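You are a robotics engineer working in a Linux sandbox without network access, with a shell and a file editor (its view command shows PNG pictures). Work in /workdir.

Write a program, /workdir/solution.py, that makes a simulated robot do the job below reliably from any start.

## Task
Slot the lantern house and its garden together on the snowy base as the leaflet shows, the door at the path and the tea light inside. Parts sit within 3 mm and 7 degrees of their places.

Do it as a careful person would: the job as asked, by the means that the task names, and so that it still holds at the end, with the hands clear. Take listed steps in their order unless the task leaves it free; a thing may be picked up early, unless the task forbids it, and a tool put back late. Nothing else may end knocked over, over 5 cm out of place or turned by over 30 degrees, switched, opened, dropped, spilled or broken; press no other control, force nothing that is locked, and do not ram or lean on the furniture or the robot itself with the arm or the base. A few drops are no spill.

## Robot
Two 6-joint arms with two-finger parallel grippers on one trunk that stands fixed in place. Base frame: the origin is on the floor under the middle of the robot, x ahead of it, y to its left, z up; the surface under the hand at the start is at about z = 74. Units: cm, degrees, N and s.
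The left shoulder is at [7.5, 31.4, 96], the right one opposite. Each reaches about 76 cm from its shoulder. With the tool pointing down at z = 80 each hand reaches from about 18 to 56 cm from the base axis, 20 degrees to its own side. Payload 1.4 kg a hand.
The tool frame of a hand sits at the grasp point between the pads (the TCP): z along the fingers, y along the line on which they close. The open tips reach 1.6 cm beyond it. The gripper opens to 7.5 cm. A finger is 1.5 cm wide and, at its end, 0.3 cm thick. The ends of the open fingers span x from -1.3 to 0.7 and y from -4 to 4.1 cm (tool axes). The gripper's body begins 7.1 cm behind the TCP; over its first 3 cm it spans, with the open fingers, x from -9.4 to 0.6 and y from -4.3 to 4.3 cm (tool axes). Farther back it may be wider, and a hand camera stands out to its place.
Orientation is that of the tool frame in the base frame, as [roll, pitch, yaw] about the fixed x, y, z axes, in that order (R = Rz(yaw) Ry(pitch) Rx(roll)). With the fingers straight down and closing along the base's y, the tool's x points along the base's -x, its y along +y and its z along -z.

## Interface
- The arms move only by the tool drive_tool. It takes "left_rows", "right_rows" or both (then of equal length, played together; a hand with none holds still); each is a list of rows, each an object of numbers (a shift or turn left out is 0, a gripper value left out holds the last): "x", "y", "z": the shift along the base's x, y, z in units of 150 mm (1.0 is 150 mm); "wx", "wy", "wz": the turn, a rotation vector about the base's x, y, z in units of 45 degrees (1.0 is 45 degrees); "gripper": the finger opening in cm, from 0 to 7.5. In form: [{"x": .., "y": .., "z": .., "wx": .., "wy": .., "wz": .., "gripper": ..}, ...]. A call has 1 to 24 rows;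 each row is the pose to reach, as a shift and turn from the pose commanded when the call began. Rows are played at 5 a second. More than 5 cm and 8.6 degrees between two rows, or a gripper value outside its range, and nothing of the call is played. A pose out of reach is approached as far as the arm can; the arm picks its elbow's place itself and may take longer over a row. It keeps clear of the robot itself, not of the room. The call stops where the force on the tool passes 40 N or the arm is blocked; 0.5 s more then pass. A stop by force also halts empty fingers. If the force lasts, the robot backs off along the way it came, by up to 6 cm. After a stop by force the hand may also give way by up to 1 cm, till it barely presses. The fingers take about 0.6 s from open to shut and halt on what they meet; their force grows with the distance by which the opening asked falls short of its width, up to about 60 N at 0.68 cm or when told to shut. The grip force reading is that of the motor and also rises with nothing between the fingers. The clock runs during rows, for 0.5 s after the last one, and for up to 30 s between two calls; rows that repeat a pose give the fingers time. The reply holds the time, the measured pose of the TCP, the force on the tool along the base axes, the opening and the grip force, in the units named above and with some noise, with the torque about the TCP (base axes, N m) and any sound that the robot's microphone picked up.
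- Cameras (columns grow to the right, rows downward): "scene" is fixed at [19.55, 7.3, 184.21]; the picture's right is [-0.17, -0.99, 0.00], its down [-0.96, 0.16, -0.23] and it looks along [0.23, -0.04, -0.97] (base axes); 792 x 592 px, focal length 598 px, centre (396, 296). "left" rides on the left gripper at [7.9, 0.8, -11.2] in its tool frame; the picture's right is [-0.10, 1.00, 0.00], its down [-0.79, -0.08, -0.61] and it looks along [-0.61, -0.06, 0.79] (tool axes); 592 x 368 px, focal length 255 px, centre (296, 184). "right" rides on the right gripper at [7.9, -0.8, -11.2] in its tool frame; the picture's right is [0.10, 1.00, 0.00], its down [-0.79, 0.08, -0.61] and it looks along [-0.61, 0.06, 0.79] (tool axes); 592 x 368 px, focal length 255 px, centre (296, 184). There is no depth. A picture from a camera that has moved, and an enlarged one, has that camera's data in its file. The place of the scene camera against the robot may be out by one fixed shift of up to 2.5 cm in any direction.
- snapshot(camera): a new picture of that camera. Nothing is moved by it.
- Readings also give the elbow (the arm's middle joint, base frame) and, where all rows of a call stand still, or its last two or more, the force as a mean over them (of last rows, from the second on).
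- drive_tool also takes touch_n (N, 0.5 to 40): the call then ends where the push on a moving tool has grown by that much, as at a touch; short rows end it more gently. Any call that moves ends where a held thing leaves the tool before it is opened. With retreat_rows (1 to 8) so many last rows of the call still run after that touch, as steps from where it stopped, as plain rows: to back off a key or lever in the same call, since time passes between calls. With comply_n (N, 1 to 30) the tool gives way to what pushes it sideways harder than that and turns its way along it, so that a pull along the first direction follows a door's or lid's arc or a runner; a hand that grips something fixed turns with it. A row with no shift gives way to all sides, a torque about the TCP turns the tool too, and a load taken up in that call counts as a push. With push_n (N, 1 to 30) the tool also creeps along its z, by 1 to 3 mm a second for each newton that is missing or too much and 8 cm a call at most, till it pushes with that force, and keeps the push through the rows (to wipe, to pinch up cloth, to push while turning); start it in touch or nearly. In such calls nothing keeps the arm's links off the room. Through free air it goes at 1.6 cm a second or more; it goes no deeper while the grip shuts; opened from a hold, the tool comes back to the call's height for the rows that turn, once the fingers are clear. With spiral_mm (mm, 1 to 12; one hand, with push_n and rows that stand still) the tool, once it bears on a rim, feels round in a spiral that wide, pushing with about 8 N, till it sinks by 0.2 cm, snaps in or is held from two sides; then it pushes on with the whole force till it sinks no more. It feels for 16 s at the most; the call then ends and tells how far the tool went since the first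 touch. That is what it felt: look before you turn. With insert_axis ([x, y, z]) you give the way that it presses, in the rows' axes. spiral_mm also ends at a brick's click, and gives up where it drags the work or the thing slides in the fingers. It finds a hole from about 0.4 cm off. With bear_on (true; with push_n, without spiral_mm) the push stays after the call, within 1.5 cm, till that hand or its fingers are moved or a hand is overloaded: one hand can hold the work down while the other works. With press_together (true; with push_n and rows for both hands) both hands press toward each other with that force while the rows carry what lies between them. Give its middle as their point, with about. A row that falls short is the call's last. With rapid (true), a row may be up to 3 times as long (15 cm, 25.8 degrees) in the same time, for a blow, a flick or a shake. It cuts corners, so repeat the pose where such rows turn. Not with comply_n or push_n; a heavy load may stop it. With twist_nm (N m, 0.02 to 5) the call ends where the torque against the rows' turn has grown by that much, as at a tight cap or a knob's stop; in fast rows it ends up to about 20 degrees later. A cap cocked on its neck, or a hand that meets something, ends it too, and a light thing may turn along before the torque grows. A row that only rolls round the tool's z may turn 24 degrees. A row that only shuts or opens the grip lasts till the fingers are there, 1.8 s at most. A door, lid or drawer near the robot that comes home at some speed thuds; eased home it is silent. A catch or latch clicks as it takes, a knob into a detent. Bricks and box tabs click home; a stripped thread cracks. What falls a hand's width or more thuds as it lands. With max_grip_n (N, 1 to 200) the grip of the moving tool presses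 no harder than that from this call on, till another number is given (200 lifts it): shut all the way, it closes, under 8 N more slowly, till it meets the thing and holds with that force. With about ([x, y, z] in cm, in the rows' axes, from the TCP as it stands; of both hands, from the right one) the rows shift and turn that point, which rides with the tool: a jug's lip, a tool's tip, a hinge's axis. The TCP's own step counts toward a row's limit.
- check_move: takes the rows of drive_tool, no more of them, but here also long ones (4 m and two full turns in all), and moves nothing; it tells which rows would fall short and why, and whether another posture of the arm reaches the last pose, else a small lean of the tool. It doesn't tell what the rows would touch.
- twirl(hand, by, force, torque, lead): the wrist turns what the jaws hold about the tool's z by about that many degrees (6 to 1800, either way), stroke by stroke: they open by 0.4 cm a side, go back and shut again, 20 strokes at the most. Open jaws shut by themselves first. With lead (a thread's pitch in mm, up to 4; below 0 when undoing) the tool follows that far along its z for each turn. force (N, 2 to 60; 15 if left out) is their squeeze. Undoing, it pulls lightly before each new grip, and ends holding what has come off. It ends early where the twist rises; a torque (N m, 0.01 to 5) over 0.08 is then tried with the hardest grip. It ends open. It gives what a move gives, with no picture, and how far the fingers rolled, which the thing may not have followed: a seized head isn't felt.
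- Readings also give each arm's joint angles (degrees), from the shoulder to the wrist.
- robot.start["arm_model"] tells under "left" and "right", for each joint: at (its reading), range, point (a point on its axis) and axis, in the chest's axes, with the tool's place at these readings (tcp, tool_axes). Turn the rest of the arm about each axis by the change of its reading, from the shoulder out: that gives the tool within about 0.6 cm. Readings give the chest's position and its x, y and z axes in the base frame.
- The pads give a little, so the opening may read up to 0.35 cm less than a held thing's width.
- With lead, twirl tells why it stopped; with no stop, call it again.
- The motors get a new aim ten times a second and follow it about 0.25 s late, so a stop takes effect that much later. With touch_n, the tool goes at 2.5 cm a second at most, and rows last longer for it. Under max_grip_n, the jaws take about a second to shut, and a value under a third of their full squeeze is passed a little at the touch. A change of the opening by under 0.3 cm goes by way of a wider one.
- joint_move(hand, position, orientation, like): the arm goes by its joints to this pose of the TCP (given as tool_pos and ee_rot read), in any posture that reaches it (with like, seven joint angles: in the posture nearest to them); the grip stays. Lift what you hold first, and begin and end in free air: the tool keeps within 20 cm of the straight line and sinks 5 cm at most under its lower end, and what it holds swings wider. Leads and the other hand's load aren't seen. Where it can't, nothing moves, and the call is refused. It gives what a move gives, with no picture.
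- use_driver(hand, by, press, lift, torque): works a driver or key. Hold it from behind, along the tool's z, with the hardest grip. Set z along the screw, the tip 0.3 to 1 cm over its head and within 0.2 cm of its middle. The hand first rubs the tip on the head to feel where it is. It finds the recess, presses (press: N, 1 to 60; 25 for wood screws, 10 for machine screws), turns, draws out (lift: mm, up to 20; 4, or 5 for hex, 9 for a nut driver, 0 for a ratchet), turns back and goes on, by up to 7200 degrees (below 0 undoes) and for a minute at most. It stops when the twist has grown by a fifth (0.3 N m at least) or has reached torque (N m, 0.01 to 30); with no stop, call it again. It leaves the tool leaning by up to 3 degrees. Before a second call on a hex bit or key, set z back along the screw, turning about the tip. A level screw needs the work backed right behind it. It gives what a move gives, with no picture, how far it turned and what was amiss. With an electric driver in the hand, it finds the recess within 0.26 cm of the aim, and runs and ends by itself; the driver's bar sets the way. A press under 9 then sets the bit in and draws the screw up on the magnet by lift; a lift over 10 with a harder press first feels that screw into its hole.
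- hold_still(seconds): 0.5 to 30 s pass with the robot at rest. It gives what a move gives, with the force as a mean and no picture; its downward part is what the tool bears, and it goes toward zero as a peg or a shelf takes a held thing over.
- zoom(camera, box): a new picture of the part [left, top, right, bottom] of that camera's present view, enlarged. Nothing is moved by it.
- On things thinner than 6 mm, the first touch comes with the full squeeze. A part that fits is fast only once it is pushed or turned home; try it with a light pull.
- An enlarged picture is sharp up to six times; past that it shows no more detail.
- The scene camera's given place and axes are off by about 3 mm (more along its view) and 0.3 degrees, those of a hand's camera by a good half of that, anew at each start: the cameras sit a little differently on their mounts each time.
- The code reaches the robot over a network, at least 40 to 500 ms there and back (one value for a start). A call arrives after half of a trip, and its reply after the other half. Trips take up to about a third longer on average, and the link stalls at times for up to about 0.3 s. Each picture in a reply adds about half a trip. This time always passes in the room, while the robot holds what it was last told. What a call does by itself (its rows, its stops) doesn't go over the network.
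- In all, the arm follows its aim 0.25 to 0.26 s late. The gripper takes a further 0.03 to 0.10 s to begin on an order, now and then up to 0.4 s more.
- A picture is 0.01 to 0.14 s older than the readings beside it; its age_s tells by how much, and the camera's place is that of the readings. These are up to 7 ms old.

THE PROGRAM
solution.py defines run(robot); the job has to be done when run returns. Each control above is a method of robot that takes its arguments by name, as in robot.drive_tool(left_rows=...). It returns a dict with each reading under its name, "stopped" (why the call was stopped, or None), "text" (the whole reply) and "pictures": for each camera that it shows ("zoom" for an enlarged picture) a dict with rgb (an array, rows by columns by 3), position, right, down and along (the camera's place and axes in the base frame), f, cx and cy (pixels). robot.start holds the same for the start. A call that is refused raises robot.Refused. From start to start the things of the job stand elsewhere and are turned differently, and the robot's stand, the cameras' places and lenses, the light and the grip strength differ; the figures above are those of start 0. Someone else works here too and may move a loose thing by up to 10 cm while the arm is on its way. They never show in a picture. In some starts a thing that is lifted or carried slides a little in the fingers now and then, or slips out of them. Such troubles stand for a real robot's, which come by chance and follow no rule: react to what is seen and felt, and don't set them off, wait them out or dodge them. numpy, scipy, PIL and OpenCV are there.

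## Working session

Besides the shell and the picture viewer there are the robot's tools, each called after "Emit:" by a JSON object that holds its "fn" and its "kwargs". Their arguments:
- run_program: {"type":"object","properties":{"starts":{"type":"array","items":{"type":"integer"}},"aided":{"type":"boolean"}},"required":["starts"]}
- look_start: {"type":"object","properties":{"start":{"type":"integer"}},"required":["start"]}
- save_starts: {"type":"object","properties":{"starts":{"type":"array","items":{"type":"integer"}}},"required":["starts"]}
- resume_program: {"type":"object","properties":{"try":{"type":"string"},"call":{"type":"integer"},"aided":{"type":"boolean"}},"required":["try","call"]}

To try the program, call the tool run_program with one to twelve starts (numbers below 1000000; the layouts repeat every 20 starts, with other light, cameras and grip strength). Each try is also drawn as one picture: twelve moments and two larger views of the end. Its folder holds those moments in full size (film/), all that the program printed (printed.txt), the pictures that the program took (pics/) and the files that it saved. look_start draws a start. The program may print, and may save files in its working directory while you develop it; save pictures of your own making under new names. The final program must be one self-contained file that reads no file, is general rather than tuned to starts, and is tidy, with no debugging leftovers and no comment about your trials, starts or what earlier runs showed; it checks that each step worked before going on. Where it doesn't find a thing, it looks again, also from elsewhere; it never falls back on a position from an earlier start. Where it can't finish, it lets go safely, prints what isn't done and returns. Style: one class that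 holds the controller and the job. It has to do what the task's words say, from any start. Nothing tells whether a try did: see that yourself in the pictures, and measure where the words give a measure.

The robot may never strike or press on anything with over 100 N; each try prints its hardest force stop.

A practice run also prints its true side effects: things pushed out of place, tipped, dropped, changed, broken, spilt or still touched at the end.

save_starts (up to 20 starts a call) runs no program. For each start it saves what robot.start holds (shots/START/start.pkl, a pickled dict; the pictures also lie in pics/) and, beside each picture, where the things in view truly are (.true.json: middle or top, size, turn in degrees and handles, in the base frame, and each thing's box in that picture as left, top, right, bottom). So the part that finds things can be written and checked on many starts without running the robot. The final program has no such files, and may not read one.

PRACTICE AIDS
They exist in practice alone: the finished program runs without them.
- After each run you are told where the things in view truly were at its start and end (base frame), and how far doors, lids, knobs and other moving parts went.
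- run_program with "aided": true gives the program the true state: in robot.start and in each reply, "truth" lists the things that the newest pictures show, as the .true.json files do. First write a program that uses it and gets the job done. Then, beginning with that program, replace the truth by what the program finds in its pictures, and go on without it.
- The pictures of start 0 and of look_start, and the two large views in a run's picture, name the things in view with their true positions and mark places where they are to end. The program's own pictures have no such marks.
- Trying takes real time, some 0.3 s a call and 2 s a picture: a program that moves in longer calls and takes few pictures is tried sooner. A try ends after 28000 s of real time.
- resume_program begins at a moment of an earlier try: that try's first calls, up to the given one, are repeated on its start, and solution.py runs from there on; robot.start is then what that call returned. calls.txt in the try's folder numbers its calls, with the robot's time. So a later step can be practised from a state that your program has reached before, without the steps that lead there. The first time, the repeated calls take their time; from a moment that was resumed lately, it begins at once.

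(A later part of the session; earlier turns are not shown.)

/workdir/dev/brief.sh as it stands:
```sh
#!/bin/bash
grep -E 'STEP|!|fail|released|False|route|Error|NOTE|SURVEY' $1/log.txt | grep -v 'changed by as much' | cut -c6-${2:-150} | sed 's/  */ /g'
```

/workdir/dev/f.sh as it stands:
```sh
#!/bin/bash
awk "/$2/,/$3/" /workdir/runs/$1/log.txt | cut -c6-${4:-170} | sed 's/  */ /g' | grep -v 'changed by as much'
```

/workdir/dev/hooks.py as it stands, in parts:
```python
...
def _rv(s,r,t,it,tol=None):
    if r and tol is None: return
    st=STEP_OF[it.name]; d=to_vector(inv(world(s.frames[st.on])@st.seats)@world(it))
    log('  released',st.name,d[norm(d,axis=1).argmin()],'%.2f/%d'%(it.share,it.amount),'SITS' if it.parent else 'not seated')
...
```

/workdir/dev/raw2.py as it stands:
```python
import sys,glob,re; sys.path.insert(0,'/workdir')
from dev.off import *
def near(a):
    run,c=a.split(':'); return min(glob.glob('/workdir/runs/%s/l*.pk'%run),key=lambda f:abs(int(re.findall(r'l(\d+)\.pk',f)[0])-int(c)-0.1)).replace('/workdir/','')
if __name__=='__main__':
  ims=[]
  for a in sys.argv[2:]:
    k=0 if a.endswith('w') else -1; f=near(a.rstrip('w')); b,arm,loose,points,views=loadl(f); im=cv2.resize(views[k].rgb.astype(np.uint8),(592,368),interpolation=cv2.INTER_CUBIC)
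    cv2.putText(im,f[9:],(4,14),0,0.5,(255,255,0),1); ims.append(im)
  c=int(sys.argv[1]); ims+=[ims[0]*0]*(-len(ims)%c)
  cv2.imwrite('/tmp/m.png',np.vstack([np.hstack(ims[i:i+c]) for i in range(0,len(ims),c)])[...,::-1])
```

Emit:
{"fn": "run_program", "kwargs": {"starts": [132,133,136,137,138,139,141,143,144,146,149,154], "aided": true}}

```text
start 132: the program ran to its end; ended at 1206 s after 808 calls; force stops 0; side effects: none; picture: runs/036_start132/film.png
truly, at the start (base frame, cm): snowy base middle [35.5, 0.3, 76.2], turned 172.0 degrees; battery tea light middle [52.9, 18.6, 76.6], turned 173.0 degrees; door wall middle [28.8, 27.0, 78.2], turned -95.0 degrees; window wall middle [34.3, 26.6, 78.2], turned -95.0 degrees; gable wall middle [28.6, -11.1, 79.5], turned -5.0 degrees; gable wall middle [28.1, -16.3, 79.5], turned -5.0 degrees; folded roof middle [45.8, -18.6, 78.3], turned -95.0 degrees; chimney middle [24.6, -29.3, 75.3], turned 174.0 degrees; tabbed tree half middle [40.2, 30.6, 78.8], turned -95.0 degrees; pointed tree half middle [25.7, -21.6, 79.0], turned -5.0 degrees; tabbed tree half middle [39.4, 22.1, 78.8], turned -95.0 degrees; pointed tree half middle [34.1, -22.3, 79.0], turned -5.0 degrees; picket fence middle [46.1, 29.6, 76.8], turned -95.0 degrees; snowman middle [45.4, 21.1, 78.1], turned -95.0 degrees; teal project board middle [38.9, 4.6, 74.9], turned -95.0 degrees; lantern house leaflet middle [71.7, -2.4, 87.3], turned -94.0 degrees
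truly, at the end (base frame, cm): snowy base middle [35.5, 0.3, 76.2], turned 172.0 degrees; battery tea light middle [35.1, -2.2, 78.8], turned 141.0 degrees; door wall middle [35.6, 0.6, 79.4], turned -9.0 degrees; window wall middle [34.7, -4.9, 79.4], turned -9.0 degrees; gable wall middle [38.7, -2.7, 81.7], turned 81.0 degrees; gable wall middle [31.6, -1.6, 81.7], turned 81.0 degrees; folded roof middle [35.1, -2.1, 85.1], turned 171.0 degrees; chimney middle [33.1, -1.9, 87.7], turned -9.0 degrees; tabbed tree half middle [27.4, 2.7, 80.0], turned 172.0 degrees; pointed tree half middle [27.4, 2.7, 81.2], turned 81.0 degrees; tabbed tree half middle [43.1, -4.4, 80.0], turned -8.0 degrees; pointed tree half middle [43.1, -4.3, 81.2], turned 81.0 degrees; picket fence middle [41.4, 5.2, 78.1], turned 172.0 degrees; snowman middle [33.3, 6.3, 79.3], turned 172.0 degrees
The lantern house and its garden are built.

start 133: the program ran to its end; ended at 994 s after 821 calls; force stops 0; side effects: none; picture: runs/036_start133/film.png
truly, at the start (base frame, cm): snowy base middle [52.7, 0.4, 76.2], turned 135.0 degrees; battery tea light middle [63.6, 26.8, 76.6], turned -144.0 degrees; door wall middle [37.5, 23.5, 78.2], turned -90.0 degrees; window wall middle [43.0, 23.5, 78.2], turned -90.0 degrees; gable wall middle [40.5, -14.5, 79.5], turned 0.0 degrees; gable wall middle [40.5, -19.7, 79.5], turned 0.0 degrees; folded roof middle [43.7, -32.3, 78.0], turned -92.0 degrees; chimney middle [36.3, -7.7, 76.9], turned -38.0 degrees; tabbed tree half middle [48.5, 28.0, 78.8], turned -90.0 degrees; pointed tree half middle [38.5, -25.2, 79.0], turned 0.0 degrees; tabbed tree half middle [48.5, 19.5, 78.8], turned -90.0 degrees; pointed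 tree half middle [47.0, -25.2, 79.0], turned 0.0 degrees; picket fence middle [54.5, 27.5, 76.8], turned -90.0 degrees; snowman middle [54.5, 19.0, 78.1], turned -90.0 degrees; teal project board middle [49.5, 2.0, 74.9], turned -90.0 degrees
truly, at the end (base frame, cm): snowy base middle [41.4, 3.9, 76.2], turned 135.0 degrees; battery tea light middle [39.6, 2.1, 78.8], turned -119.0 degrees; door wall middle [41.6, 4.0, 79.4], turned -45.0 degrees; window wall middle [37.7, 0.1, 79.4], turned -45.0 degrees; gable wall middle [42.2, -0.5, 81.7], turned 45.0 degrees; gable wall middle [37.1, 4.6, 81.7], turned 45.0 degrees; folded roof middle [39.6, 2.1, 85.1], turned 135.0 degrees; chimney middle [38.2, 3.6, 87.7], turned -45.0 degrees; tabbed tree half middle [36.4, 10.6, 80.0], turned -45.0 degrees; pointed tree half middle [36.4, 10.6, 81.2], turned 45.0 degrees; tabbed tree half middle [44.8, -4.5, 80.0], turned -45.0 degrees; pointed tree half middle [44.8, -4.5, 81.2], turned 45.0 degrees; picket fence middle [49.2, 4.3, 78.1], turned -45.0 degrees; snowman middle [43.2, 9.9, 79.3], turned 135.0 degrees
The lantern house and its garden are built.

start 136: the program ran to its end; ended at 1979 s after 1613 calls; force stops 0; side effects: none; picture: runs/036_start136/film.png
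truly, at the start (base frame, cm): snowy base middle [39.5, 6.3, 76.2], turned -175.0 degrees; battery tea light middle [57.1, 26.8, 76.6], turned -151.0 degrees; door wall middle [32.5, 28.5, 78.2], turned -90.0 degrees; window wall middle [38.0, 28.5, 78.2], turned -90.0 degrees; gable wall middle [35.5, -9.5, 79.5], turned 0.0 degrees; gable wall middle [35.5, -14.7, 79.5], turned 0.0 degrees; folded roof middle [56.3, -24.3, 77.9], turned -159.0 degrees; chimney middle [58.4, 5.0, 76.9], turned -79.0 degrees; tabbed tree half middle [43.5, 33.0, 78.8], turned -90.0 degrees; pointed tree half middle [33.5, -20.2, 79.0], turned 0.0 degrees; tabbed tree half middle [43.5, 24.5, 78.8], turned -90.0 degrees; pointed tree half middle [42.0, -20.2, 79.0], turned 0.0 degrees; picket fence middle [49.5, 32.5, 76.8], turned -90.0 degrees; snowman middle [49.5, 24.0, 78.1], turned -90.0 degrees; teal project board middle [44.5, 7.0, 74.9], turned -90.0 degrees
truly, at the end (base frame, cm): snowy base middle [35.1, 7.0, 76.1], turned -176.0 degrees; door wall middle [35.1, 7.3, 79.3], turned 4.0 degrees; window wall middle [35.5, 1.7, 79.3], turned 4.0 degrees; gable wall middle [38.9, 4.8, 81.6], turned -86.0 degrees; gable wall middle [31.7, 4.3, 81.5], turned 94.0 degrees; folded roof middle [35.1, 4.5, 85.0], turned -176.0 degrees; chimney middle [35.5, -5.0, 76.9], turned -179.0 degrees; tabbed tree half middle [26.7, 7.5, 79.8], turned -176.0 degrees; pointed tree half middle [26.7, 7.5, 81.0], turned 94.0 degrees; tabbed tree half middle [43.6, 4.1, 80.0], turned 4.0 degrees; pointed tree half middle [43.6, 4.1, 81.2], turned 94.0 degrees; picket fence middle [39.8, 13.2, 78.0], turned -176.0 degrees; snowman middle [31.7, 12.2, 79.1], turned -176.0 degrees
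the base is not where it was; looking round
the roof seems to have left its place; looking round
the first gable was not found; looking round
the first gable was not found; looking round
the first gable was not found; looking round
the fingers missed the first gable; looking round
the fingers missed the first gable; looking round
the fingers missed the first gable; looking round
the fingers missed the first gable; looking round
the fingers missed the first gable; looking round
Stopping: there was no headway
Not in place: first gable, chimney

start 137: the program ran to its end; ended at 1091 s after 896 calls; force stops 0; side effects: none; picture: runs/036_start137/film.png
truly, at the start (base frame, cm): snowy base middle [52.1, 9.0, 76.2], turned 93.0 degrees; battery tea light middle [64.0, 22.3, 76.6], turned 35.0 degrees; door wall middle [40.3, 33.4, 78.2], turned -88.0 degrees; window wall middle [45.8, 33.7, 78.2], turned -88.0 degrees; gable wall middle [44.9, -4.4, 79.5], turned 2.0 degrees; gable wall middle [45.1, -9.6, 79.5], turned 2.0 degrees; folded roof middle [63.0, -17.5, 77.9], turned -147.0 degrees; chimney middle [70.7, 7.1, 76.0], turned 136.0 degrees; tabbed tree half middle [51.1, 38.4, 78.8], turned -88.0 degrees; pointed tree half middle [43.3, -15.2, 79.0], turned 2.0 degrees; tabbed tree half middle [51.5, 29.9, 78.8], turned -88.0 degrees; pointed tree half middle [51.8, -14.8, 79.0], turned 2.0 degrees; picket fence middle [57.2, 38.1, 76.8], turned -88.0 degrees; snowman middle [57.5, 29.6, 78.1], turned -88.0 degrees
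truly, at the end (base frame, cm): snowy base middle [46.5, 14.3, 76.2], turned 93.0 degrees; battery tea light middle [44.0, 14.2, 78.8], turned -12.0 degrees; door wall middle [46.8, 14.4, 79.4], turned 92.0 degrees; window wall middle [41.2, 14.1, 79.4], turned 92.0 degrees; gable wall middle [44.1, 10.6, 81.7], turned 2.0 degrees; gable wall middle [43.9, 17.8, 81.7], turned 2.0 degrees; folded roof middle [44.0, 14.2, 85.2], turned 92.0 degrees; chimney middle [43.9, 16.2, 87.7], turned 92.0 degrees; tabbed tree half middle [47.4, 22.6, 80.0], turned 93.0 degrees; pointed tree half middle [47.4, 22.6, 81.2], turned 2.0 degrees; tabbed tree half middle [43.4, 5.9, 80.0], turned -87.0 degrees; pointed tree half middle [43.4, 5.9, 81.2], turned 3.0 degrees; picket fence middle [52.5, 9.4, 78.1], turned 92.0 degrees; snowman middle [51.9, 17.6, 79.3], turned 93.0 degrees
the left camera did not find its bearings; looking round
The lantern house and its garden are built.

start 138: the program ran to its end; ended at 1123 s after 951 calls; force stops 0; side effects: none; picture: runs/036_start138/film.png
truly, at the start (base frame, cm): snowy base middle [48.5, 2.0, 76.2], turned -90.0 degrees; battery tea light middle [60.9, 26.4, 76.6], turned 73.0 degrees; door wall middle [37.5, 23.5, 78.2], turned -90.0 degrees; window wall middle [43.0, 23.5, 78.2], turned -90.0 degrees; gable wall middle [40.5, -14.5, 79.5], turned 0.0 degrees; gable wall middle [40.5, -19.7, 79.5], turned 0.0 degrees; folded roof middle [50.2, -32.9, 77.9], turned 8.0 degrees; chimney middle [36.3, -4.8, 76.9], turned -152.0 degrees; tabbed tree half middle [48.5, 28.0, 78.8], turned -90.0 degrees; pointed tree half middle [38.5, -25.2, 79.0], turned 0.0 degrees; tabbed tree half middle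 [48.5, 19.5, 78.8], turned -90.0 degrees; pointed tree half middle [47.0, -25.2, 79.0], turned 0.0 degrees; picket fence middle [54.5, 27.5, 76.8], turned -90.0 degrees; snowman middle [54.5, 19.0, 78.1], turned -90.0 degrees; teal project board middle [49.5, 2.0, 74.9], turned -90.0 degrees
truly, at the end (base frame, cm): snowy base middle [41.3, 4.0, 76.2], turned 105.0 degrees; battery tea light middle [38.9, 3.3, 78.8], turned 31.0 degrees; door wall middle [41.6, 4.0, 79.4], turned -76.0 degrees; window wall middle [36.2, 2.6, 79.4], turned -76.0 degrees; gable wall middle [39.8, -0.2, 81.7], turned 15.0 degrees; gable wall middle [38.0, 6.8, 81.7], turned 15.0 degrees; folded roof middle [38.9, 3.3, 85.1], turned 104.0 degrees; chimney middle [38.5, 5.2, 87.7], turned -76.0 degrees; tabbed tree half middle [40.4, 12.4, 80.0], turned -75.0 degrees; pointed tree half middle [40.4, 12.4, 81.2], turned 15.0 degrees; tabbed tree half middle [40.1, -5.0, 80.0], turned -75.0 degrees; pointed tree half middle [40.1, -5.0, 81.2], turned 15.0 degrees; picket fence middle [48.3, 0.4, 78.1], turned -75.0 degrees; snowman middle [45.8, 8.3, 79.3], turned 105.0 degrees
the second gable seems to have left its place; looking round
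The lantern house and its garden are built.

start 139: the program ran to its end; ended at 877 s after 807 calls; force stops 0; side effects: none; picture: runs/036_start139/film.png
truly, at the start (base frame, cm): snowy base middle [37.7, 4.6, 76.2], turned -16.0 degrees; battery tea light middle [43.6, 26.4, 76.6], turned 68.0 degrees; door wall middle [22.5, 28.5, 78.2], turned -90.0 degrees; window wall middle [28.0, 28.5, 78.2], turned -90.0 degrees; gable wall middle [25.5, -9.5, 79.5], turned 0.0 degrees; gable wall middle [25.5, -14.7, 79.5], turned 0.0 degrees; folded roof middle [45.0, -20.9, 78.3], turned 32.0 degrees; chimney middle [35.1, 19.3, 76.9], turned -82.0 degrees; tabbed tree half middle [33.5, 33.0, 78.8], turned -90.0 degrees; pointed tree half middle [23.5, -20.2, 79.0], turned 0.0 degrees; tabbed tree half middle [33.5, 24.5, 78.8], turned -90.0 degrees; pointed tree half middle [32.0, -20.2, 79.0], turned 0.0 degrees; picket fence middle [39.5, 32.5, 76.8], turned -90.0 degrees; snowman middle [39.5, 24.0, 78.1], turned -90.0 degrees; teal project board middle [34.5, 7.0, 74.9], turned -90.0 degrees; lantern house leaflet middle [68.1, 3.7, 87.3], turned -78.0 degrees
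truly, at the end (base frame, cm): snowy base middle [34.6, 1.1, 76.2], turned 0.0 degrees; battery tea light middle [34.5, 3.6, 78.8], turned 39.0 degrees; door wall middle [34.5, 0.8, 79.4], turned 0.0 degrees; window wall middle [34.5, 6.4, 79.4], turned 0.0 degrees; gable wall middle [31.0, 3.6, 81.7], turned 90.0 degrees; gable wall middle [38.1, 3.6, 81.7], turned 90.0 degrees; folded roof middle [34.5, 3.6, 85.1], turned 0.0 degrees; chimney middle [36.5, 3.6, 87.7], turned 0.0 degrees; tabbed tree half middle [42.8, 0.0, 80.0], turned 180.0 degrees; pointed tree half middle [42.8, 0.0, 81.2], turned 90.0 degrees; tabbed tree half middle [26.2, 4.6, 80.0], turned 0.0 degrees; pointed tree half middle [26.2, 4.5, 81.2], turned 90.0 degrees; picket fence middle [29.4, -4.7, 78.1], turned -180.0 degrees; snowman middle [37.6, -4.5, 79.3], turned 1.0 degrees
The lantern house and its garden are built.

start 141: the program ran to its end; ended at 1137 s after 881 calls; force stops 0; side effects: none; picture: runs/036_start141/film.png
truly, at the start (base frame, cm): snowy base middle [47.6, -0.2, 76.2], turned 177.0 degrees; battery tea light middle [61.5, 29.2, 76.3], turned 117.0 degrees; door wall middle [33.4, 24.3, 78.2], turned -91.0 degrees; window wall middle [38.9, 24.3, 78.2], turned -91.0 degrees; gable wall middle [35.9, -13.7, 79.5], turned -1.0 degrees; gable wall middle [35.8, -18.9, 79.5], turned -1.0 degrees; folded roof middle [52.0, -25.3, 78.3], turned 92.0 degrees; chimney middle [56.1, 11.7, 76.9], turned 30.0 degrees; tabbed tree half middle [44.4, 28.7, 78.8], turned -91.0 degrees; pointed tree half middle [33.8, -24.4, 79.0], turned -1.0 degrees; tabbed tree half middle [44.3, 20.2, 78.8], turned -91.0 degrees; pointed tree half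 middle [42.3, -24.5, 79.0], turned -1.0 degrees; picket fence middle [50.4, 28.1, 76.8], turned -91.0 degrees; snowman middle [50.3, 19.6, 78.1], turned -91.0 degrees; teal project board middle [45.1, 2.7, 74.9], turned -91.0 degrees
truly, at the end (base frame, cm): snowy base middle [36.7, 2.6, 76.2], turned 119.0 degrees; battery tea light middle [34.6, 1.4, 78.8], turned 63.0 degrees; door wall middle [37.0, 2.7, 79.4], turned -61.0 degrees; window wall middle [32.1, 0.0, 79.4], turned -61.0 degrees; gable wall middle [36.4, -1.8, 81.7], turned 29.0 degrees; gable wall middle [32.9, 4.5, 81.7], turned 29.0 degrees; folded roof middle [34.6, 1.4, 85.1], turned 119.0 degrees; chimney middle [33.7, 3.1, 87.7], turned -61.0 degrees; tabbed tree half middle [33.8, 10.5, 80.0], turned -62.0 degrees; pointed tree half middle [33.8, 10.5, 81.2], turned 29.0 degrees; tabbed tree half middle [37.7, -6.3, 80.0], turned -61.0 degrees; pointed tree half middle [37.7, -6.3, 81.2], turned 29.0 degrees; picket fence middle [44.3, 0.9, 78.1], turned -61.0 degrees; snowman middle [40.2, 8.0, 79.3], turned 119.0 degrees
The lantern house and its garden are built.

start 143: the program ran to its end; ended at 976 s after 876 calls; force stops 0; side effects: none; picture: runs/036_start143/film.png
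truly, at the start (base frame, cm): snowy base middle [34.0, 11.0, 76.2], turned -3.0 degrees; battery tea light middle [50.1, 25.7, 76.2], turned 94.0 degrees; door wall middle [21.6, 29.0, 78.2], turned -88.0 degrees; window wall middle [27.1, 29.2, 78.2], turned -88.0 degrees; gable wall middle [25.9, -8.9, 79.5], turned 2.0 degrees; gable wall middle [26.0, -14.1, 79.5], turned 2.0 degrees; folded roof middle [33.2, -27.3, 77.9], turned 160.0 degrees; chimney middle [42.8, -14.1, 76.9], turned -20.0 degrees; tabbed tree half middle [32.5, 33.8, 78.8], turned -88.0 degrees; pointed tree half middle [24.2, -19.6, 79.0], turned 2.0 degrees; tabbed tree half middle [32.7, 25.4, 78.8], turned -88.0 degrees; pointed tree half middle [32.7, -19.4, 79.0], turned 2.0 degrees; picket fence middle [38.5, 33.5, 76.8], turned -88.0 degrees; snowman middle [38.8, 25.1, 78.1], turned -88.0 degrees; teal project board middle [34.3, 7.9, 74.9], turned -88.0 degrees; lantern house leaflet middle [65.6, 1.5, 87.3], turned -88.0 degrees
truly, at the end (base frame, cm): snowy base middle [36.2, 2.2, 76.2], turned 152.0 degrees; battery tea light middle [35.1, 0.0, 78.8], turned 34.0 degrees; door wall middle [36.4, 2.5, 79.4], turned -28.0 degrees; window wall middle [33.8, -2.4, 79.4], turned -28.0 degrees; gable wall middle [38.2, -1.6, 81.7], turned 62.0 degrees; gable wall middle [31.9, 1.7, 81.7], turned 62.0 degrees; folded roof middle [35.1, 0.0, 85.1], turned 152.0 degrees; chimney middle [33.4, 1.0, 87.7], turned 152.0 degrees; tabbed tree half middle [29.5, 7.1, 80.0], turned 152.0 degrees; pointed tree half middle [29.5, 7.1, 81.2], turned 62.0 degrees; tabbed tree half middle [41.9, -4.7, 80.0], turned -28.0 degrees; pointed tree half middle [41.9, -4.7, 81.2], turned 62.0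 degrees; picket fence middle [43.6, 4.9, 78.1], turned 152.0 degrees; snowman middle [36.2, 8.6, 79.3], turned 152.0 degrees
the fingers missed the tea light; looking round
The lantern house and its garden are built.

start 144: the program ran to its end; ended at 948 s after 854 calls; force stops 0; side effects: none; picture: runs/036_start144/film.png
truly, at the start (base frame, cm): snowy base middle [43.5, 9.4, 76.2], turned 94.0 degrees; battery tea light middle [58.0, 12.1, 76.6], turned -76.0 degrees; door wall middle [36.2, 29.3, 78.2], turned -91.0 degrees; window wall middle [41.7, 29.2, 78.2], turned -91.0 degrees; gable wall middle [38.4, -8.8, 79.5], turned -1.0 degrees; gable wall middle [38.3, -14.0, 79.5], turned -1.0 degrees; folded roof middle [44.1, -28.6, 77.9], turned -127.0 degrees; chimney middle [58.6, 18.1, 76.9], turned -43.0 degrees; tabbed tree half middle [47.3, 33.6, 78.8], turned -91.0 degrees; pointed tree half middle [36.2, -19.4, 79.0], turned -1.0 degrees; tabbed tree half middle [47.1, 25.1, 78.8], turned -91.0 degrees; pointed tree half middle [44.7, -19.6, 79.0], turned -1.0 degrees; picket fence middle [53.3, 32.9, 76.8], turned -91.0 degrees; snowman middle [53.1, 24.5, 78.1], turned -91.0 degrees; teal project board middle [47.7, 7.5, 74.9], turned -91.0 degrees
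truly, at the end (base frame, cm): snowy base middle [39.3, 7.9, 76.2], turned 118.0 degrees; battery tea light middle [37.2, 6.7, 78.8], turned -99.0 degrees; door wall middle [39.6, 8.0, 79.4], turned -62.0 degrees; window wall middle [34.7, 5.3, 79.4], turned 118.0 degrees; gable wall middle [38.9, 3.5, 81.7], turned 28.0 degrees; gable wall middle [35.5, 9.8, 81.7], turned 28.0 degrees; folded roof middle [37.2, 6.6, 85.1], turned 118.0 degrees; chimney middle [36.3, 8.4, 87.7], turned -62.0 degrees; tabbed tree half middle [36.5, 15.8, 80.0], turned 118.0 degrees; pointed tree half middle [36.5, 15.8, 81.2], turned 28.0 degrees; tabbed tree half middle [40.2, -1.1, 80.0], turned -62.0 degrees; pointed tree half middle [40.2, -1.1, 81.2], turned 29.0 degrees; picket fence middle [46.9, 6.1, 78.1], turned 118.0 degrees; snowman middle [42.8, 13.2, 79.3], turned 118.0 degrees
The lantern house and its garden are built.

start 146: the program ran to its end; ended at 1072 s after 913 calls; force stops 0; side effects: none; picture: runs/036_start146/film.png
truly, at the start (base frame, cm): snowy base middle [40.1, 10.8, 76.2], turned 5.0 degrees; battery tea light middle [55.4, 37.9, 76.6], turned 137.0 degrees; door wall middle [29.7, 29.7, 78.2], turned -89.0 degrees; window wall middle [35.2, 29.8, 78.2], turned -89.0 degrees; gable wall middle [33.3, -8.2, 79.5], turned 1.0 degrees; gable wall middle [33.4, -13.4, 79.5], turned 1.0 degrees; folded roof middle [46.8, -4.1, 78.3], turned -179.0 degrees; chimney middle [60.4, 13.0, 76.0], turned -113.0 degrees; tabbed tree half middle [40.7, 34.4, 78.8], turned -89.0 degrees; pointed tree half middle [31.5, -19.0, 79.0], turned 1.0 degrees; tabbed tree half middle [40.8, 25.9, 78.8], turned -89.0 degrees; pointed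 tree half middle [40.0, -18.8, 79.0], turned 1.0 degrees; picket fence middle [46.7, 34.0, 76.8], turned -89.0 degrees; snowman middle [46.8, 25.5, 78.1], turned -89.0 degrees; teal project board middle [42.1, 8.4, 74.9], turned -89.0 degrees
truly, at the end (base frame, cm): snowy base middle [36.3, 6.4, 76.2], turned 136.0 degrees; battery tea light middle [34.6, 4.6, 78.8], turned 149.0 degrees; door wall middle [36.6, 6.6, 79.4], turned 135.0 degrees; window wall middle [32.7, 2.6, 79.4], turned -45.0 degrees; gable wall middle [37.2, 2.1, 81.7], turned 46.0 degrees; gable wall middle [32.1, 7.1, 81.7], turned 46.0 degrees; folded roof middle [34.6, 4.6, 85.2], turned 135.0 degrees; chimney middle [33.2, 6.0, 87.7], turned -45.0 degrees; tabbed tree half middle [31.2, 13.0, 80.0], turned 136.0 degrees; pointed tree half middle [31.1, 13.0, 81.2], turned 46.0 degrees; tabbed tree half middle [39.9, -1.9, 80.0], turned -44.0 degrees; pointed tree half middle [39.9, -1.9, 81.2], turned 46.0 degrees; picket fence middle [44.1, 6.9, 78.1], turned 136.0 degrees; snowman middle [38.1, 12.5, 79.3], turned 136.0 degrees
The lantern house and its garden are built.

start 149: the program ran to its end; ended at 1383 s after 1055 calls; force stops 0; side effects: none; picture: runs/036_start149/film.png
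truly, at the start (base frame, cm): snowy base middle [62.0, 10.7, 76.2], turned 91.0 degrees; battery tea light middle [64.4, 37.6, 76.6], turned 113.0 degrees; door wall middle [40.1, 29.4, 78.2], turned -86.0 degrees; window wall middle [45.6, 29.7, 78.2], turned -86.0 degrees; gable wall middle [45.4, -8.3, 79.5], turned 4.0 degrees; gable wall middle [45.8, -13.5, 79.5], turned 4.0 degrees; folded roof middle [63.8, -10.9, 78.3], turned 104.0 degrees; chimney middle [44.8, 20.5, 76.9], turned -23.0 degrees; tabbed tree half middle [50.8, 34.6, 78.8], turned -86.0 degrees; pointed tree half middle [44.1, -19.2, 79.0], turned 4.0 degrees; tabbed tree half middle [51.3, 26.1, 78.8], turned -86.0 degrees; pointed tree half middle [52.6, -18.6, 79.0], turned 4.0 degrees; picket fence middle [56.8, 34.4, 76.8], turned -86.0 degrees; snowman middle [57.3, 26.0, 78.1], turned -86.0 degrees
truly, at the end (base frame, cm): snowy base middle [45.3, 8.2, 76.2], turned 138.0 degrees; battery tea light middle [43.8, 6.3, 78.8], turned 130.0 degrees; door wall middle [45.6, 8.4, 79.4], turned -42.0 degrees; window wall middle [41.9, 4.2, 79.4], turned -42.0 degrees; gable wall middle [46.4, 3.9, 81.7], turned 49.0 degrees; gable wall middle [41.1, 8.7, 81.7], turned 48.0 degrees; folded roof middle [43.8, 6.3, 85.1], turned 138.0 degrees; chimney middle [42.3, 7.6, 87.7], turned -42.0 degrees; tabbed tree half middle [40.0, 14.6, 80.0], turned 138.0 degrees; pointed tree half middle [40.0, 14.6, 81.2], turned 49.0 degrees; tabbed tree half middle [49.2, 0.1, 80.0], turned -41.0 degrees; pointed tree half middle [49.2, 0.1, 81.2], turned 48.0 degrees; picket fence middle [56.8, 34.5, 76.8], turned -86.0 degrees; snowman middle [57.3, 25.9, 78.1], turned -86.0 degrees
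the chimney is not where it was; looking round
the fingers missed the snowman; looking round
the fingers missed the snowman; looking round
the fingers missed the snowman; looking round
the snowman is not where it was; looking round
the fingers missed the snowman; looking round
the fingers missed the snowman; looking round
the fingers missed the snowman; looking round
the snowman is not where it was; looking round
the fingers missed the snowman; looking round
Stopping: there was no headway
Not in place: snowman, fence

start 154: the program ran to its end; ended at 965 s after 792 calls; force stops 0; side effects: none; picture: runs/036_start154/film.png
truly, at the start (base frame, cm): snowy base middle [50.7, 1.9, 76.2], turned 115.0 degrees; battery tea light middle [61.0, 26.7, 76.2], turned -100.0 degrees; door wall middle [32.5, 23.5, 78.2], turned -90.0 degrees; window wall middle [38.0, 23.5, 78.2], turned -90.0 degrees; gable wall middle [35.5, -14.5, 79.5], turned 0.0 degrees; gable wall middle [35.5, -19.7, 79.5], turned 0.0 degrees; folded roof middle [60.3, -26.5, 77.9], turned -15.0 degrees; chimney middle [38.6, -32.5, 75.3], turned -162.0 degrees; tabbed tree half middle [43.5, 28.0, 78.8], turned -90.0 degrees; pointed tree half middle [33.5, -25.2, 79.0], turned 0.0 degrees; tabbed tree half middle [43.5, 19.5, 78.8], turned -90.0 degrees; pointed tree half middle [42.0, -25.2, 79.0], turned 0.0 degrees; picket fence middle [49.5, 27.5, 76.8], turned -90.0 degrees; snowman middle [49.5, 19.0, 78.1], turned -90.0 degrees; teal project board middle [44.5, 2.0, 74.9], turned -90.0 degrees
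truly, at the end (base frame, cm): snowy base middle [36.3, 2.1, 76.2], turned 134.0 degrees; battery tea light middle [34.6, 0.3, 78.8], turned -164.0 degrees; door wall middle [36.6, 2.3, 79.4], turned -46.0 degrees; window wall middle [32.6, -1.6, 79.4], turned -46.0 degrees; gable wall middle [37.1, -2.2, 81.7], turned 44.0 degrees; gable wall middle [32.1, 3.0, 81.7], turned 45.0 degrees; folded roof middle [34.6, 0.4, 85.1], turned 134.0 degrees; chimney middle [33.3, 1.8, 87.7], turned -46.0 degrees; tabbed tree half middle [31.4, 8.9, 80.0], turned -46.0 degrees; pointed tree half middle [31.4, 8.9, 81.2], turned 44.0 degrees; tabbed tree half middle [39.6, -6.2, 80.0], turned -46.0 degrees; pointed tree half middle [39.7, -6.2, 81.2], turned 44.0 degrees; picket fence middle [44.1, 2.5, 78.1], turned -45.0 degrees; snowman middle [38.2, 8.2, 79.3], turned 134.0 degrees
The lantern house and its garden are built.
```

```bash
cd /workdir; export OMP_NUM_THREADS=1; python3 dev/moved.py $(cd runs; ls -d 036*) 2>&1 | tail -40;  bash dev/brief.sh runs/036_start136 110 | head -60
```

```text
== 036_start132
== 036_start133
== 036_start136
 c779 [fence] snowy base [0.1 0.7 3.9] yaw -1.0 tilt 18
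 c779 [fence] battery tea light [-0.3  0.1  3.2] yaw 0.0 tilt 18
 c779 [fence] door wall [-0.4 -0.1  3.8] yaw -1.0 tilt 18
 c779 [fence] window wall [-0.3  0.1  2.5] yaw -1.0 tilt 19
 c779 [fence] gable wall [-0.9 -0.6  3.8] yaw 2.0 tilt 18
 c779 [fence] gable wall [-0.8 -0.6  2.3] yaw 2.0 tilt 18
 c779 [fence] folded roof [-1.5 -1.4  2.8] yaw 0.0 tilt 18
 c779 [fence] chimney [-1.9 -2.   2.3] yaw 0.0 tilt 18
 c779 [fence] tabbed tree half [-0.5 -0.2  2.2] yaw -1.0 tilt 19
 c779 [fence] pointed tree half [-0.7 -0.5  2.1] yaw 2.0 tilt 18
== 036_start137
== 036_start138
== 036_start139
== 036_start141
== 036_start143
== 036_start144
== 036_start146
 c510 [chimney] folded roof [ 0.2 -0.2  0. ] yaw -1.0 tilt 0
 c546 [roof] chimney [ 0.2 -0.2 -0.7] yaw 0.0 tilt -2
 c554 [roof] chimney [-0.1  0.  -2. ] yaw 0.0 tilt 0
== 036_start149
 c45 [chimney] window wall [0.2 0.9 0. ] yaw 0.0 tilt 7
 c49 [chimney] window wall [-0.3 -0.1  0. ] yaw 0.0 tilt -7
== 036_start154
c11 SURVEY 4
c18 released chimney [-11.97 2.03 -4.01 0.08 -0.15 -78.56] 1.00/89 not seated
c35 released roof [-13.98 29.07 -7.11 -4.54 -1.03 16.18] 0.94/446 not seated
c37 released tea light [19.13 21.43 -2.01 -0.12 0.42 -1.01] 0.98/134 not seated
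c40 STEP tea light base left 2.1 [ 0.06 -0.03 0.78 -2.62 -9.77 -29.92] w 3.6
c84 released tea light [-0.01 0.03 0. -1.02 -0.42 2.62] 0.69/92 SITS
c84 STEP door wall base left 0.7 [ 0. 0. 4.6 0. -0. 0. ] w 0.3
c146 released door wall [-0.03 0. -0. -0.1 -0.05 -0.03] 0.82/406 SITS
c146 STEP window wall base left 0.7 [ 0. 0. 4.6 0. -10. 0. ] w 0.3
c207 released window wall [ 0.01 0. 0. 0.15 -0.03 0.01] 0.83/377 SITS
c207 STEP first gable base left 1.1 [ 0. 0. 7. 0. -20. 0.] w 0.3
c230 released door wall [-0.01 -0. -0.06 -0.24 0.06 0.03] 0.91/83 SITS
c230 released window wall [ 0.03 0. -0.02 -0.08 -0.03 0.02] 0.91/142 SITS
c236 released door wall [-0.02 -0. -0.04 -0.25 -0.08 0.2 ] 0.83/211 SITS
c236 released window wall [ 0.04 0. 0. -0.1 -0.17 0.12] 0.89/157 SITS
c241 released door wall [-0.02 -0. -0.05 -0.2 -0.13 0.27] 0.83/207 SITS
c241 released window wall [ 0.04 0. 0. -0.11 -0.24 0.18] 0.87/160 SITS
c246 released door wall [-0.02 -0. -0.04 -0.22 -0.1 0.23] 0.81/211 SITS
c246 released window wall [ 0.04 -0. 0. -0.07 -0.25 0.17] 0.86/161 SITS
c259 released first gable [-0.02 -0. -0. 0.09 0.02 -0.13] 0.66/123 SITS
c259 STEP second gable base right 0.9 [ 0. 0. 7. 0. -10. 0.] w 0.3
c286 released door wall [-0.01 -0. -0.04 -0.24 -0.06 -0.06] 0.91/105 SITS
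c286 released window wall [-0.02 -0. -0.03 -0.01 -0.11 0.17] 0.92/143 SITS
c292 released door wall [-0.02 -0. -0.03 -0.21 -0.04 -0.05] 0.89/134 SITS
c292 released window wall [-0.02 -0. -0.03 -0.01 -0.06 0.14] 0.89/181 SITS
c297 released door wall [-0.02 -0. -0.03 -0.24 -0.08 -0.09] 0.85/132 SITS
c297 released window wall [-0.02 -0. -0.03 -0.08 -0.06 0.13] 0.90/173 SITS
c302 released door wall [-0.01 -0. -0.03 -0.25 -0.09 -0.08] 0.85/140 SITS
c302 released window wall [-0.02 -0. -0.03 -0.08 -0.1 0.13] 0.89/176 SITS
c316 released second gable [-0.09 0. -0.03 -0.38 0.47 0.19] 0.57/111 SITS
c316 STEP roof base right 1.0 [ -0.3 0. 5.4 31.26 -0. 177.27] w 0.3
c339 released first gable [-0.02 0. -0.02 -0.17 0.02 -0.16] 0.66/27 SITS
c339 released second gable [-0.09 0. -0.03 -0.63 0.26 0.08] 0.56/40 SITS
c344 released first gable [-0.02 0. -0.02 -0.17 0.02 -0.16] 0.00/0 SITS
c344 released second gable [-0.05 -0. -0.08 -0.29 -0.02 0.12] 0.53/106 SITS
c349 released first gable [-0.02 0. -0.02 -0.17 0.02 -0.16] 0.00/0 SITS
c349 released second gable [-0.05 -0. -0.07 -0.3 -0.13 0.02] 0.49/101 SITS
c354 released first gable [-0.02 0. -0.02 -0.17 0.02 -0.16] 0.00/0 SITS
c354 released second gable [-0.05 -0. -0.06 -0.25 -0.14 0.01] 0.48/99 SITS
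c364 released roof [ 0.04 0.01 0. -0.19 -0.1 0.38] 0.88/418 SITS
c364 STEP chimney roof left 2.5 [ 0. 0. 2.3 61.56 -0. 169.14] w 2.6
c421 released roof [-0.02 0.02 -0. 0.03 0.06 0.35] 0.87/441 SITS
c421 released chimney [-0.04 0.03 -0. -1. 0.19 -0.43] 0.83/115 SITS
c421 STEP first tabbed half base left 0.9 [ 0. 0. 5.7 0. -10. 0. ] w 0.3
c483 released first tabbed half [ 0.05 0. -0. 0.47 -0.04 0.16] 0.76/230 SITS
c483 STEP second tabbed half base left 1.1 [ 0. 0. 5.7 31.26 -0. 177.27] w 0.3
c546 released second tabbed half [ 0.03 -0. -0.06 0.05 -0.07 -0.08] 0.82/189 SITS
c546 STEP first pointed half base right 5.1 [ 0. 0. 7.16 0. -40. 0. ] w 0.3
c572 released first tabbed half [ 0.05 0. -0. 0.47 -0.04 0.16] 0.00/0 SITS
c578 released first tabbed half [ 0.05 0. -0.06 -0.31 0.1 0.03] 0.85/92 SITS
c583 released first tabbed half [ 0.05 0. -0.13 -0.91 0.17 0.02] 0.79/97 SITS
c588 released first tabbed half [ 0.04 -0. -0.16 -1.29 0.18 0.02] 0.81/100 SITS
c605 released first pointed half [-0.05 0. -0.07 0.17 0.18 0.22] 0.98/100 SITS
c605 STEP second pointed half base right 2.2 [ 1.26 0. 5. 0. -10. 0. ] w 0.3
c630 released second tabbed half [ 0.03 0. -0.13 -0.11 0.02 -0.01] 0.98/58 SITS
c635 released second tabbed half [ 0.02 0. -0.14 0.09 0.08 0.06] 0.99/74 SITS
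c640 released second tabbed half [ 0.03 0. -0.13 0.02 -0.07 0.03] 0.97/82 SITS
c645 released second tabbed half [ 0.03 -0. -0.12 0.01 -0.11 -0.02] 0.97/81 SITS
c659 released second pointed half [0.01 0. 0.04 0.24 0.27 0.3 ] 0.94/112 SITS
c659 STEP snowman base left 0.7 [ 0. 0. 4.3 0. -0. 180. ] w 0.3
```

```bash
cd /workdir && bash dev/f.sh 036_start149 "STEP snowman" "Stopping" 170 | head -64
```

```text
c833 STEP snowman base left 5.9 [ 0. 0. 5.65 15.69 -15.69 89. ] w 1.2
c840 look left True [ 0.13 0.01 0.21 0.28 0.36 -0.05] board 0.94/1149
c840 snowman 0.74/242 [-0.01 0. 0. -1.99 -0.02 0.07] err [ 0.15 -0.02 -0. ] yaw -89.9/-89.5 tilt 2.0/0
c844 look left True [ 0.06 -0.04 -0.05 0.11 0.06 0.06] board 0.95/1285
c844 snowman 0.74/239 [ 0. -0. 0. -0.4 -0.01 0.01] err [ 0.18 -0.02 -0. ] yaw -89.9/-89.5 tilt 2.4/0
c844 hover [ 0.11 -0.08 -0.26 0.42 -0.18 0.08]
c847 look left True [ 0.05 0.07 0.02 0.06 0.04 -0.08] board 0.95/1291
c847 snowman 0.74/238 [-0. -0. 0. -0.07 0.01 -0.02] err [ 0.18 -0.02 -0. ] yaw -89.9/-89.5 tilt 2.5/0
c848 feel left 0.12 F [2.3, 0.2, 0.6]
c850 look left True [ 0.11 -0.02 -0.01 -0.06 -0.2 -0.07] board 0.98/1105
c850 snowman 0.70/196 [ 0.01 -0. 0. 0.18 0.05 -0.04] err [ 0.17 -0.03 -0. ] yaw -90.0/-89.5 tilt 2.3/0
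c851 closed gap 1.80
c853 NOTE the fingers missed the snowman; looking round
c853 SURVEY 2
c857 look left True [-0.15 -0.04 -0.03 -0.05 -0.3 -0.11] board 0.89/343
c857 base 0.88/63 [ 0.07 -0.01 0. 0. 0. -0. ] err [0.04 0.06 0.05] yaw 134.9/134.5 tilt 0.0/0
c861 look right True [-0.15 -0.04 -0.03 0.15 -0.58 0.07] board 0.84/292
c861 base 0.81/28 [-0.01 0.01 0. -0. -0. 0.16] err [0.04 0.05 0.05] yaw 135.0/134.5 tilt 0.0/0
c861 STEP snowman base left 9.1 [ 0. 0. 5.65 15.69 -15.69 89. ] w 1.2
c867 look left True [0.58 0.07 0.08 0.13 0.63 0.01] board 0.93/1161
c867 snowman 0.76/241 [-0. 0. 0. -0.07 0.09 0.09] err [ 0.17 -0.03 -0. ] yaw -89.9/-89.5 tilt 2.4/0
c871 look left True [-0.08 -0.04 -0.05 0.19 -0.24 -0.05] board 0.95/1231
c871 snowman 0.73/241 [ 0. -0. 0. 0.01 -0.09 0.04] err [ 0.17 -0.03 -0. ] yaw -89.9/-89.5 tilt 2.3/0
c871 hover [-0.12 -0.02 -0.22 0.47 -0.02 0.08]
c874 look left True [ 0.04 0. 0.06 -0.04 0.04 -0.1 ] board 0.95/1282
c874 snowman 0.75/234 [-0. -0. 0. -0.06 -0.01 -0.01] err [ 0.18 -0.03 -0. ] yaw -89.9/-89.5 tilt 2.4/0
c874 hover [ 0.16 0.04 0.12 -0.15 0.23 -0.21]
c877 look left True [ 0.02 0.01 -0.06 0.07 -0.07 -0.04] board 0.95/1239
c877 snowman 0.74/244 [-0. -0. 0. 0.07 -0.02 -0.06] err [ 0.17 -0.03 -0. ] yaw -89.9/-89.5 tilt 2.3/0
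c878 feel left 0.14 F [-1.2, -0.9, 0.6]
c880 look left True [-0. -0.02 -0.03 -0.05 -0.19 -0.04] board 0.98/1126
c880 snowman 0.72/196 [ 0.01 -0. -0. 0.18 0.07 -0.03] err [ 0.16 -0.04 -0. ] yaw -90.0/-89.5 tilt 2.1/0
c881 ! stopped in row 1 (left hand): the held thing left the tool
c881 closed gap 0.07
c883 NOTE the fingers missed the snowman; looking round
c883 SURVEY 2
c887 look left True [-0.16 -0.02 0.01 -0.19 -0.39 0. ] board 0.84/358
c887 base 0.86/60 [ 0.04 0.01 0. -0. 0. -0.23] err [0.01 0.07 0.05] yaw 134.8/134.5 tilt 0.0/0
c890 look right True [-0.24 -0.1 -0.07 0.11 -0.6 0.11] board 0.85/298
c890 base 0.86/33 [-0.05 0.05 0. -0. 0. 0.23] err [ 0.01 -0. 0.05] yaw 135.0/134.5 tilt 0.0/0
c890 STEP snowman base left 12.1 [ 0. 0. 5.65 15.69 -15.69 89. ] w 1.2
c896 look left True [ 0.39 0.13 0.03 0.2 0.57 -0.05] board 0.93/1180
c896 snowman 0.74/240 [ 0.05 0. -0. -0.25 -0.06 0.01] err [ 0.18 0.02 -0. ] yaw -89.9/-89.5 tilt 2.4/0
c900 look left True [-0.07 0.02 0.02 0.24 -0.04 0. ] board 0.95/1290
c900 snowman 0.76/237 [-0. -0. 0. -0.08 -0.07 -0.01] err [ 0.19 0.02 -0. ] yaw -89.9/-89.5 tilt 2.5/0
c900 hover [ 0.3 -0.06 -0.55 0.3 0.71 -0.13]
c903 look left True [ 0.1 -0.01 0.03 -0.03 0.12 -0.04] board 0.95/1282
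c903 snowman 0.73/241 [-0. -0. 0. 0.04 0.01 -0.03] err [ 0.18 0.02 -0. ] yaw -90.0/-89.5 tilt 2.4/0
c904 feel left 0.07 F [1.7, -0.8, 0.4]
c906 look left True [ 0.04 -0.07 -0.05 -0.06 -0.21 0.02] board 0.98/1136
c906 snowman 0.73/194 [ 0.01 -0. 0. 0.15 0.02 -0.07] err [ 0.18 0.01 -0. ] yaw -90.0/-89.5 tilt 2.3/0
c907 closed gap 1.68
c909 NOTE the fingers missed the snowman; looking round
c909 SURVEY 2
c913 look left True [-0.17 -0.07 -0.03 -0.07 -0.41 0.09] board 0.88/381
c913 base 0.87/66 [ 0.03 -0.05 0. 0. 0. -0.22] err [0.02 0.05 0.05] yaw 134.8/134.5 tilt 0.0/0
c916 look right True [-0.2 -0.07 0.01 0. -0.46 0.13] board 0.85/274
c916 base 0.92/36 [-0.04 0.07 0. -0. 0. 0.1 ] err [-0. -0.03 0.05] yaw 134.9/134.5 tilt 0.0/0
c916 STEP snowman base left 15.6 [ 0. 0. 5.65 15.69 -15.69 89. ] w 1.2
c922 look left True [ 0.55 0.04 0.03 -0.01 0.95 -0.03] board 0.61/1196
c922 snowman 0.08/247 [ 0.02 0. 0. -0.23 0.05 -0.05] err [ 0.19 -0.01 -0. ] yaw -90.1/-89.5 tilt 2.5/0
c922 NOTE the snowman is not where it was; looking round
c922 SURVEY 2
c925 look left True [-0.06 -0.15 -0.06 0.13 -0.35 -0.01] board 0.78/758
```

```bash
cd /workdir && sed -i 's/if r and tol is None: return/if r and tol in (None,0.7): return/' dev/hooks.py; export OMP_NUM_THREADS=1; bash dev/f.sh 036_start136 "STEP fence" "NOTE the base" 170 | head -40; bash dev/brief.sh runs/036_start136 100 | awk '/STEP fence/,0' | grep -v "gable.*SITS\|SURVEY\|wall.*SITS" | head -40; grep "STEP\|SURV" runs/036_start149/log.txt | head -8 | tr -s ' '; python3 dev/raw2.py 2 036_start149:850 036_start149:922w 036_start136:779w 036_start136:771w 2>&1 | tail -3
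```

```text
c710 STEP fence base left 0.6 [ 0. 0. 2.2 0. -0. 180. ] w 0.3
c717 look left True [-0.05 -0.11 0.02 0.02 -0.27 -0.17] board 0.99/1070
c721 look left True [-0.01 -0.1 0.02 -0.02 -0.21 0.08] board 0.99/1198
c721 hover [ 0.06 0.14 -0.32 -0.41 0.23 0.13]
c724 look left True [ 0.04 -0.04 -0.01 -0.14 -0.04 -0.01] board 0.99/1195
c726 feel left 0.07 F [0.2, 0.0, 0.5]
c728 look left True [ 0.02 -0.07 -0. -0.01 -0.03 0. ] board 0.99/1215
c729 closed gap 0.24
c731 feel left 0.06 F [0.9, 0.3, -2.0]
c736 look left True [-0.14 -0.02 0.02 -0.04 -0.04 -0.14] board 0.98/1328
c736 base 0.99/139 [0.03 0. 0. 0. 0. 0.14] err [-0.02 0.02 0.05] yaw -175.1/-175.0 tilt 0.0/0
c741 look left True [-0.01 -0.04 0. -0.05 0.03 0.03] board 0.99/1094
c741 base 1.00/171 [-0.02 0.01 -0. 0. 0. 0.06] err [0. 0.01 0.05] yaw -175.1/-175.0 tilt 0.0/0
c743 look right True [ 0.03 0.01 0.02 -0.07 0.03 0.04] board 0.97/627
c743 fence 0.67/59 [ 0.02 -0.02 -0.05 0.05 -0.08 -0.01] err [0.01 0.01 0.03] yaw -174.9/-175.0 tilt 0.5/0
c743 hover [ 0.15 0.1 -0.83 0.11 0.45 -0.15]
c746 look left True [-0.1 0.05 0.03 -0.04 0.02 -0.19] board 0.99/995
c746 base 0.96/184 [-0. 0.01 0. 0. 0. 0.07] err [0.01 0. 0.05] yaw -175.0/-175.0 tilt 0.0/0
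c748 look right True [-0.03 -0.01 0.01 -0.02 0.05 -0.05] board 0.96/606
c748 fence 0.58/69 [ 0.03 0.01 0.04 -0. -0.1 -0.05] err [ 0.03 -0.06 0.03] yaw -175.2/-175.0 tilt 0.3/0
c749 feel left 0.07 F [-0.4, -0.7, 0.4]
c751 feel left 0.48 F [0.1, 0.7, 0.3]
c755 look left True [-0.06 0.04 0.1 -0.03 0.05 -0.1 ] board 0.98/970
c755 base 0.99/184 [-0.01 -0. -0. 0. 0. -0.08] err [0.01 0.01 0.05] yaw -175.1/-175.0 tilt 0.0/0
c757 look right True [-0.04 0. 0.02 -0.15 0.04 -0.03] board 0.95/593
c757 fence 0.78/67 [ 0.04 0. 0.02 8.43 -2.14 -2.31] err [ 0.01 0.31 -0.05] yaw -177.5/-175.0 tilt 8.7/0
c757 released fence [ 0.04 0. 0.02 8.43 -2.14 -2.31] 0.78/67 not seated
c757 STEP fence base left 0.6 [ 0. 0. 2.2 15.69 -0. 179.32] w 0.3
c762 look left True [ 0.05 -0.15 -0.04 0.02 0.22 0.17] board 0.98/926
c766 look left True [-0.08 0.12 -0.06 -0.13 -0.03 -0.28] board 0.98/918
c766 hover [ 0.05 0.26 -0.18 -0.42 0.35 -0.09]
c769 look left True [-0.05 -0.01 0.01 -0.02 0.09 0.02] board 0.98/904
c771 feel left 0.09 F [0.7, -0.7, 1.5]
c773 look left True [-0.01 -0.01 0.01 -0. 0.11 -0.06] board 0.98/919
c774 closed gap 0.24
c776 feel left 0.15 F [0.3, -0.2, -5.1]
c779 look left True [ 0.07 -0.01 0.12 0.07 0.03 0.11] board 0.79/1120
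c779 base 0.05/140 [-0.39 -0.19 -0. 0. -0. -0.18] err [ 0.28 -0.47 -3.85] yaw -175.3/-176.0 tilt 0.0/18
c779 NOTE the base is not where it was; looking round
c791 STEP fence base left 0.3 [ 0.06 0. 2.15 15.17 0. 179.36] w 0.3
c710 STEP fence base left 0.6 [ 0. 0. 2.2 0. -0. 180. ] w 0.3
c757 released fence [ 0.04 0. 0.02 8.43 -2.14 -2.31] 0.78/67 not seated
c757 STEP fence base left 0.6 [ 0. 0. 2.2 15.69 -0. 179.32] w 0.3
c779 NOTE the base is not where it was; looking round
c781 ! heard: thud
c791 STEP fence base left 0.3 [ 0.06 0. 2.15 15.17 0. 179.36] w 0.3
c861 released fence [-0.15 -0. -0.02 1.99 0.33 0.18] 0.72/181 SITS
c879 released chimney [ -4.32 17.37 -9.69 85.09 -30.1 -32.16] 0.91/168 not seated
c883 STEP chimney board left 8.3 [ -0. -0.5 3.35 -39.04 39.04 83.72] w 2.2 [9. 9. 0. 0.
c934 STEP chimney roof left 0.8 [ 0. 0. 2.3 0. -10. 0. ] w 2.6
c966 released roof [ 0.28 -0.06 -0. 0.1 0.19 -0.26] 0.98/270 not seated
c966 NOTE the roof seems to have left its place; looking round
c1074 STEP chimney board left 0.4 [-0.07 -0. 2.14 -0.2 -9.45 0.13] w 2.6 [ -9. -12. 0. 
c1112 NOTE the first gable was not found; looking round
c1230 NOTE the first gable was not found; looking round
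c1346 NOTE the first gable was not found; looking round
c1462 released first gable [ -2.51 -24.31 3.27 132.79 11.65 10.3 ] 0.00/0 not seated
c1462 route first gable 43.8 6s
c1462 STEP first gable HANDOVER right 43.8 [ -2.4 0. 1.6 180. 0. -0. ] w 0.3 [ -7.5 
c1481 NOTE the fingers missed the first gable; looking round
c1490 route first gable 43.6 7s
c1490 STEP first gable HANDOVER left 43.6 [ 3.56 0. 2.15 0. 150. 0. ] w 0.3 [ -
c1514 NOTE the fingers missed the first gable; looking round
c1521 route first gable 45.1 7s
c1521 STEP first gable HANDOVER right 45.1 [ 2.4 0. 1.6 180. 0. -0. ] w 0.3 [-11.07 
c1546 NOTE the fingers missed the first gable; looking round
c1555 route first gable 44.5 6s
c1555 STEP first gable HANDOVER left 44.5 [ -2.49 0. 1.19 0. 150. 0. ] w 0.3 [ -
c1583 NOTE the fingers missed the first gable; looking round
c1590 route first gable 43.7 7s
c1590 STEP first gable HANDOVER left 43.7 [ 0.8 0. 1.22 0. 150. 0. ] w 0.3 [ 
c1610 NOTE the fingers missed the first gable; looking round
c1610 NOTE Stopping: there was no headway
c1613 NOTE Not in place: first gable, chimney
 9 c10 SURVEY 4
 58 c32 STEP chimney board left 2.8 [ 0. 0. 3.35 46.59 -0. 173.87] w 2.6 [ 12. 21. 0. 0. 0. 180.]
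 84 c45 SURVEY 2
 105 c58 STEP chimney board right 1.9 [ 0. 0. 2.3 23.51 -23.51 87.75] w 2.2 [ 3. -39. -0.9 -0. -0. -90. ]
 169 c111 STEP base left [ 8.61 1.39 2.2 0. 0. 87.75] [ -8. -2. 2.2 0. 0. 135. ]
 213 c140 STEP base left [ -8.11 -2.07 2.2 -0. -0. 134.75] [ -8. -0. 2.2 -0. 0. 135. ]
 249 c173 STEP tea light base left 3.6 [ 0.25 -0.07 0.99 -5.24 -39.77 -14.38] w 3.6
 323 c239 STEP door wall base left 0.8 [ 0. 0. 4.6 0. -10. 0. ] w 0.3
```

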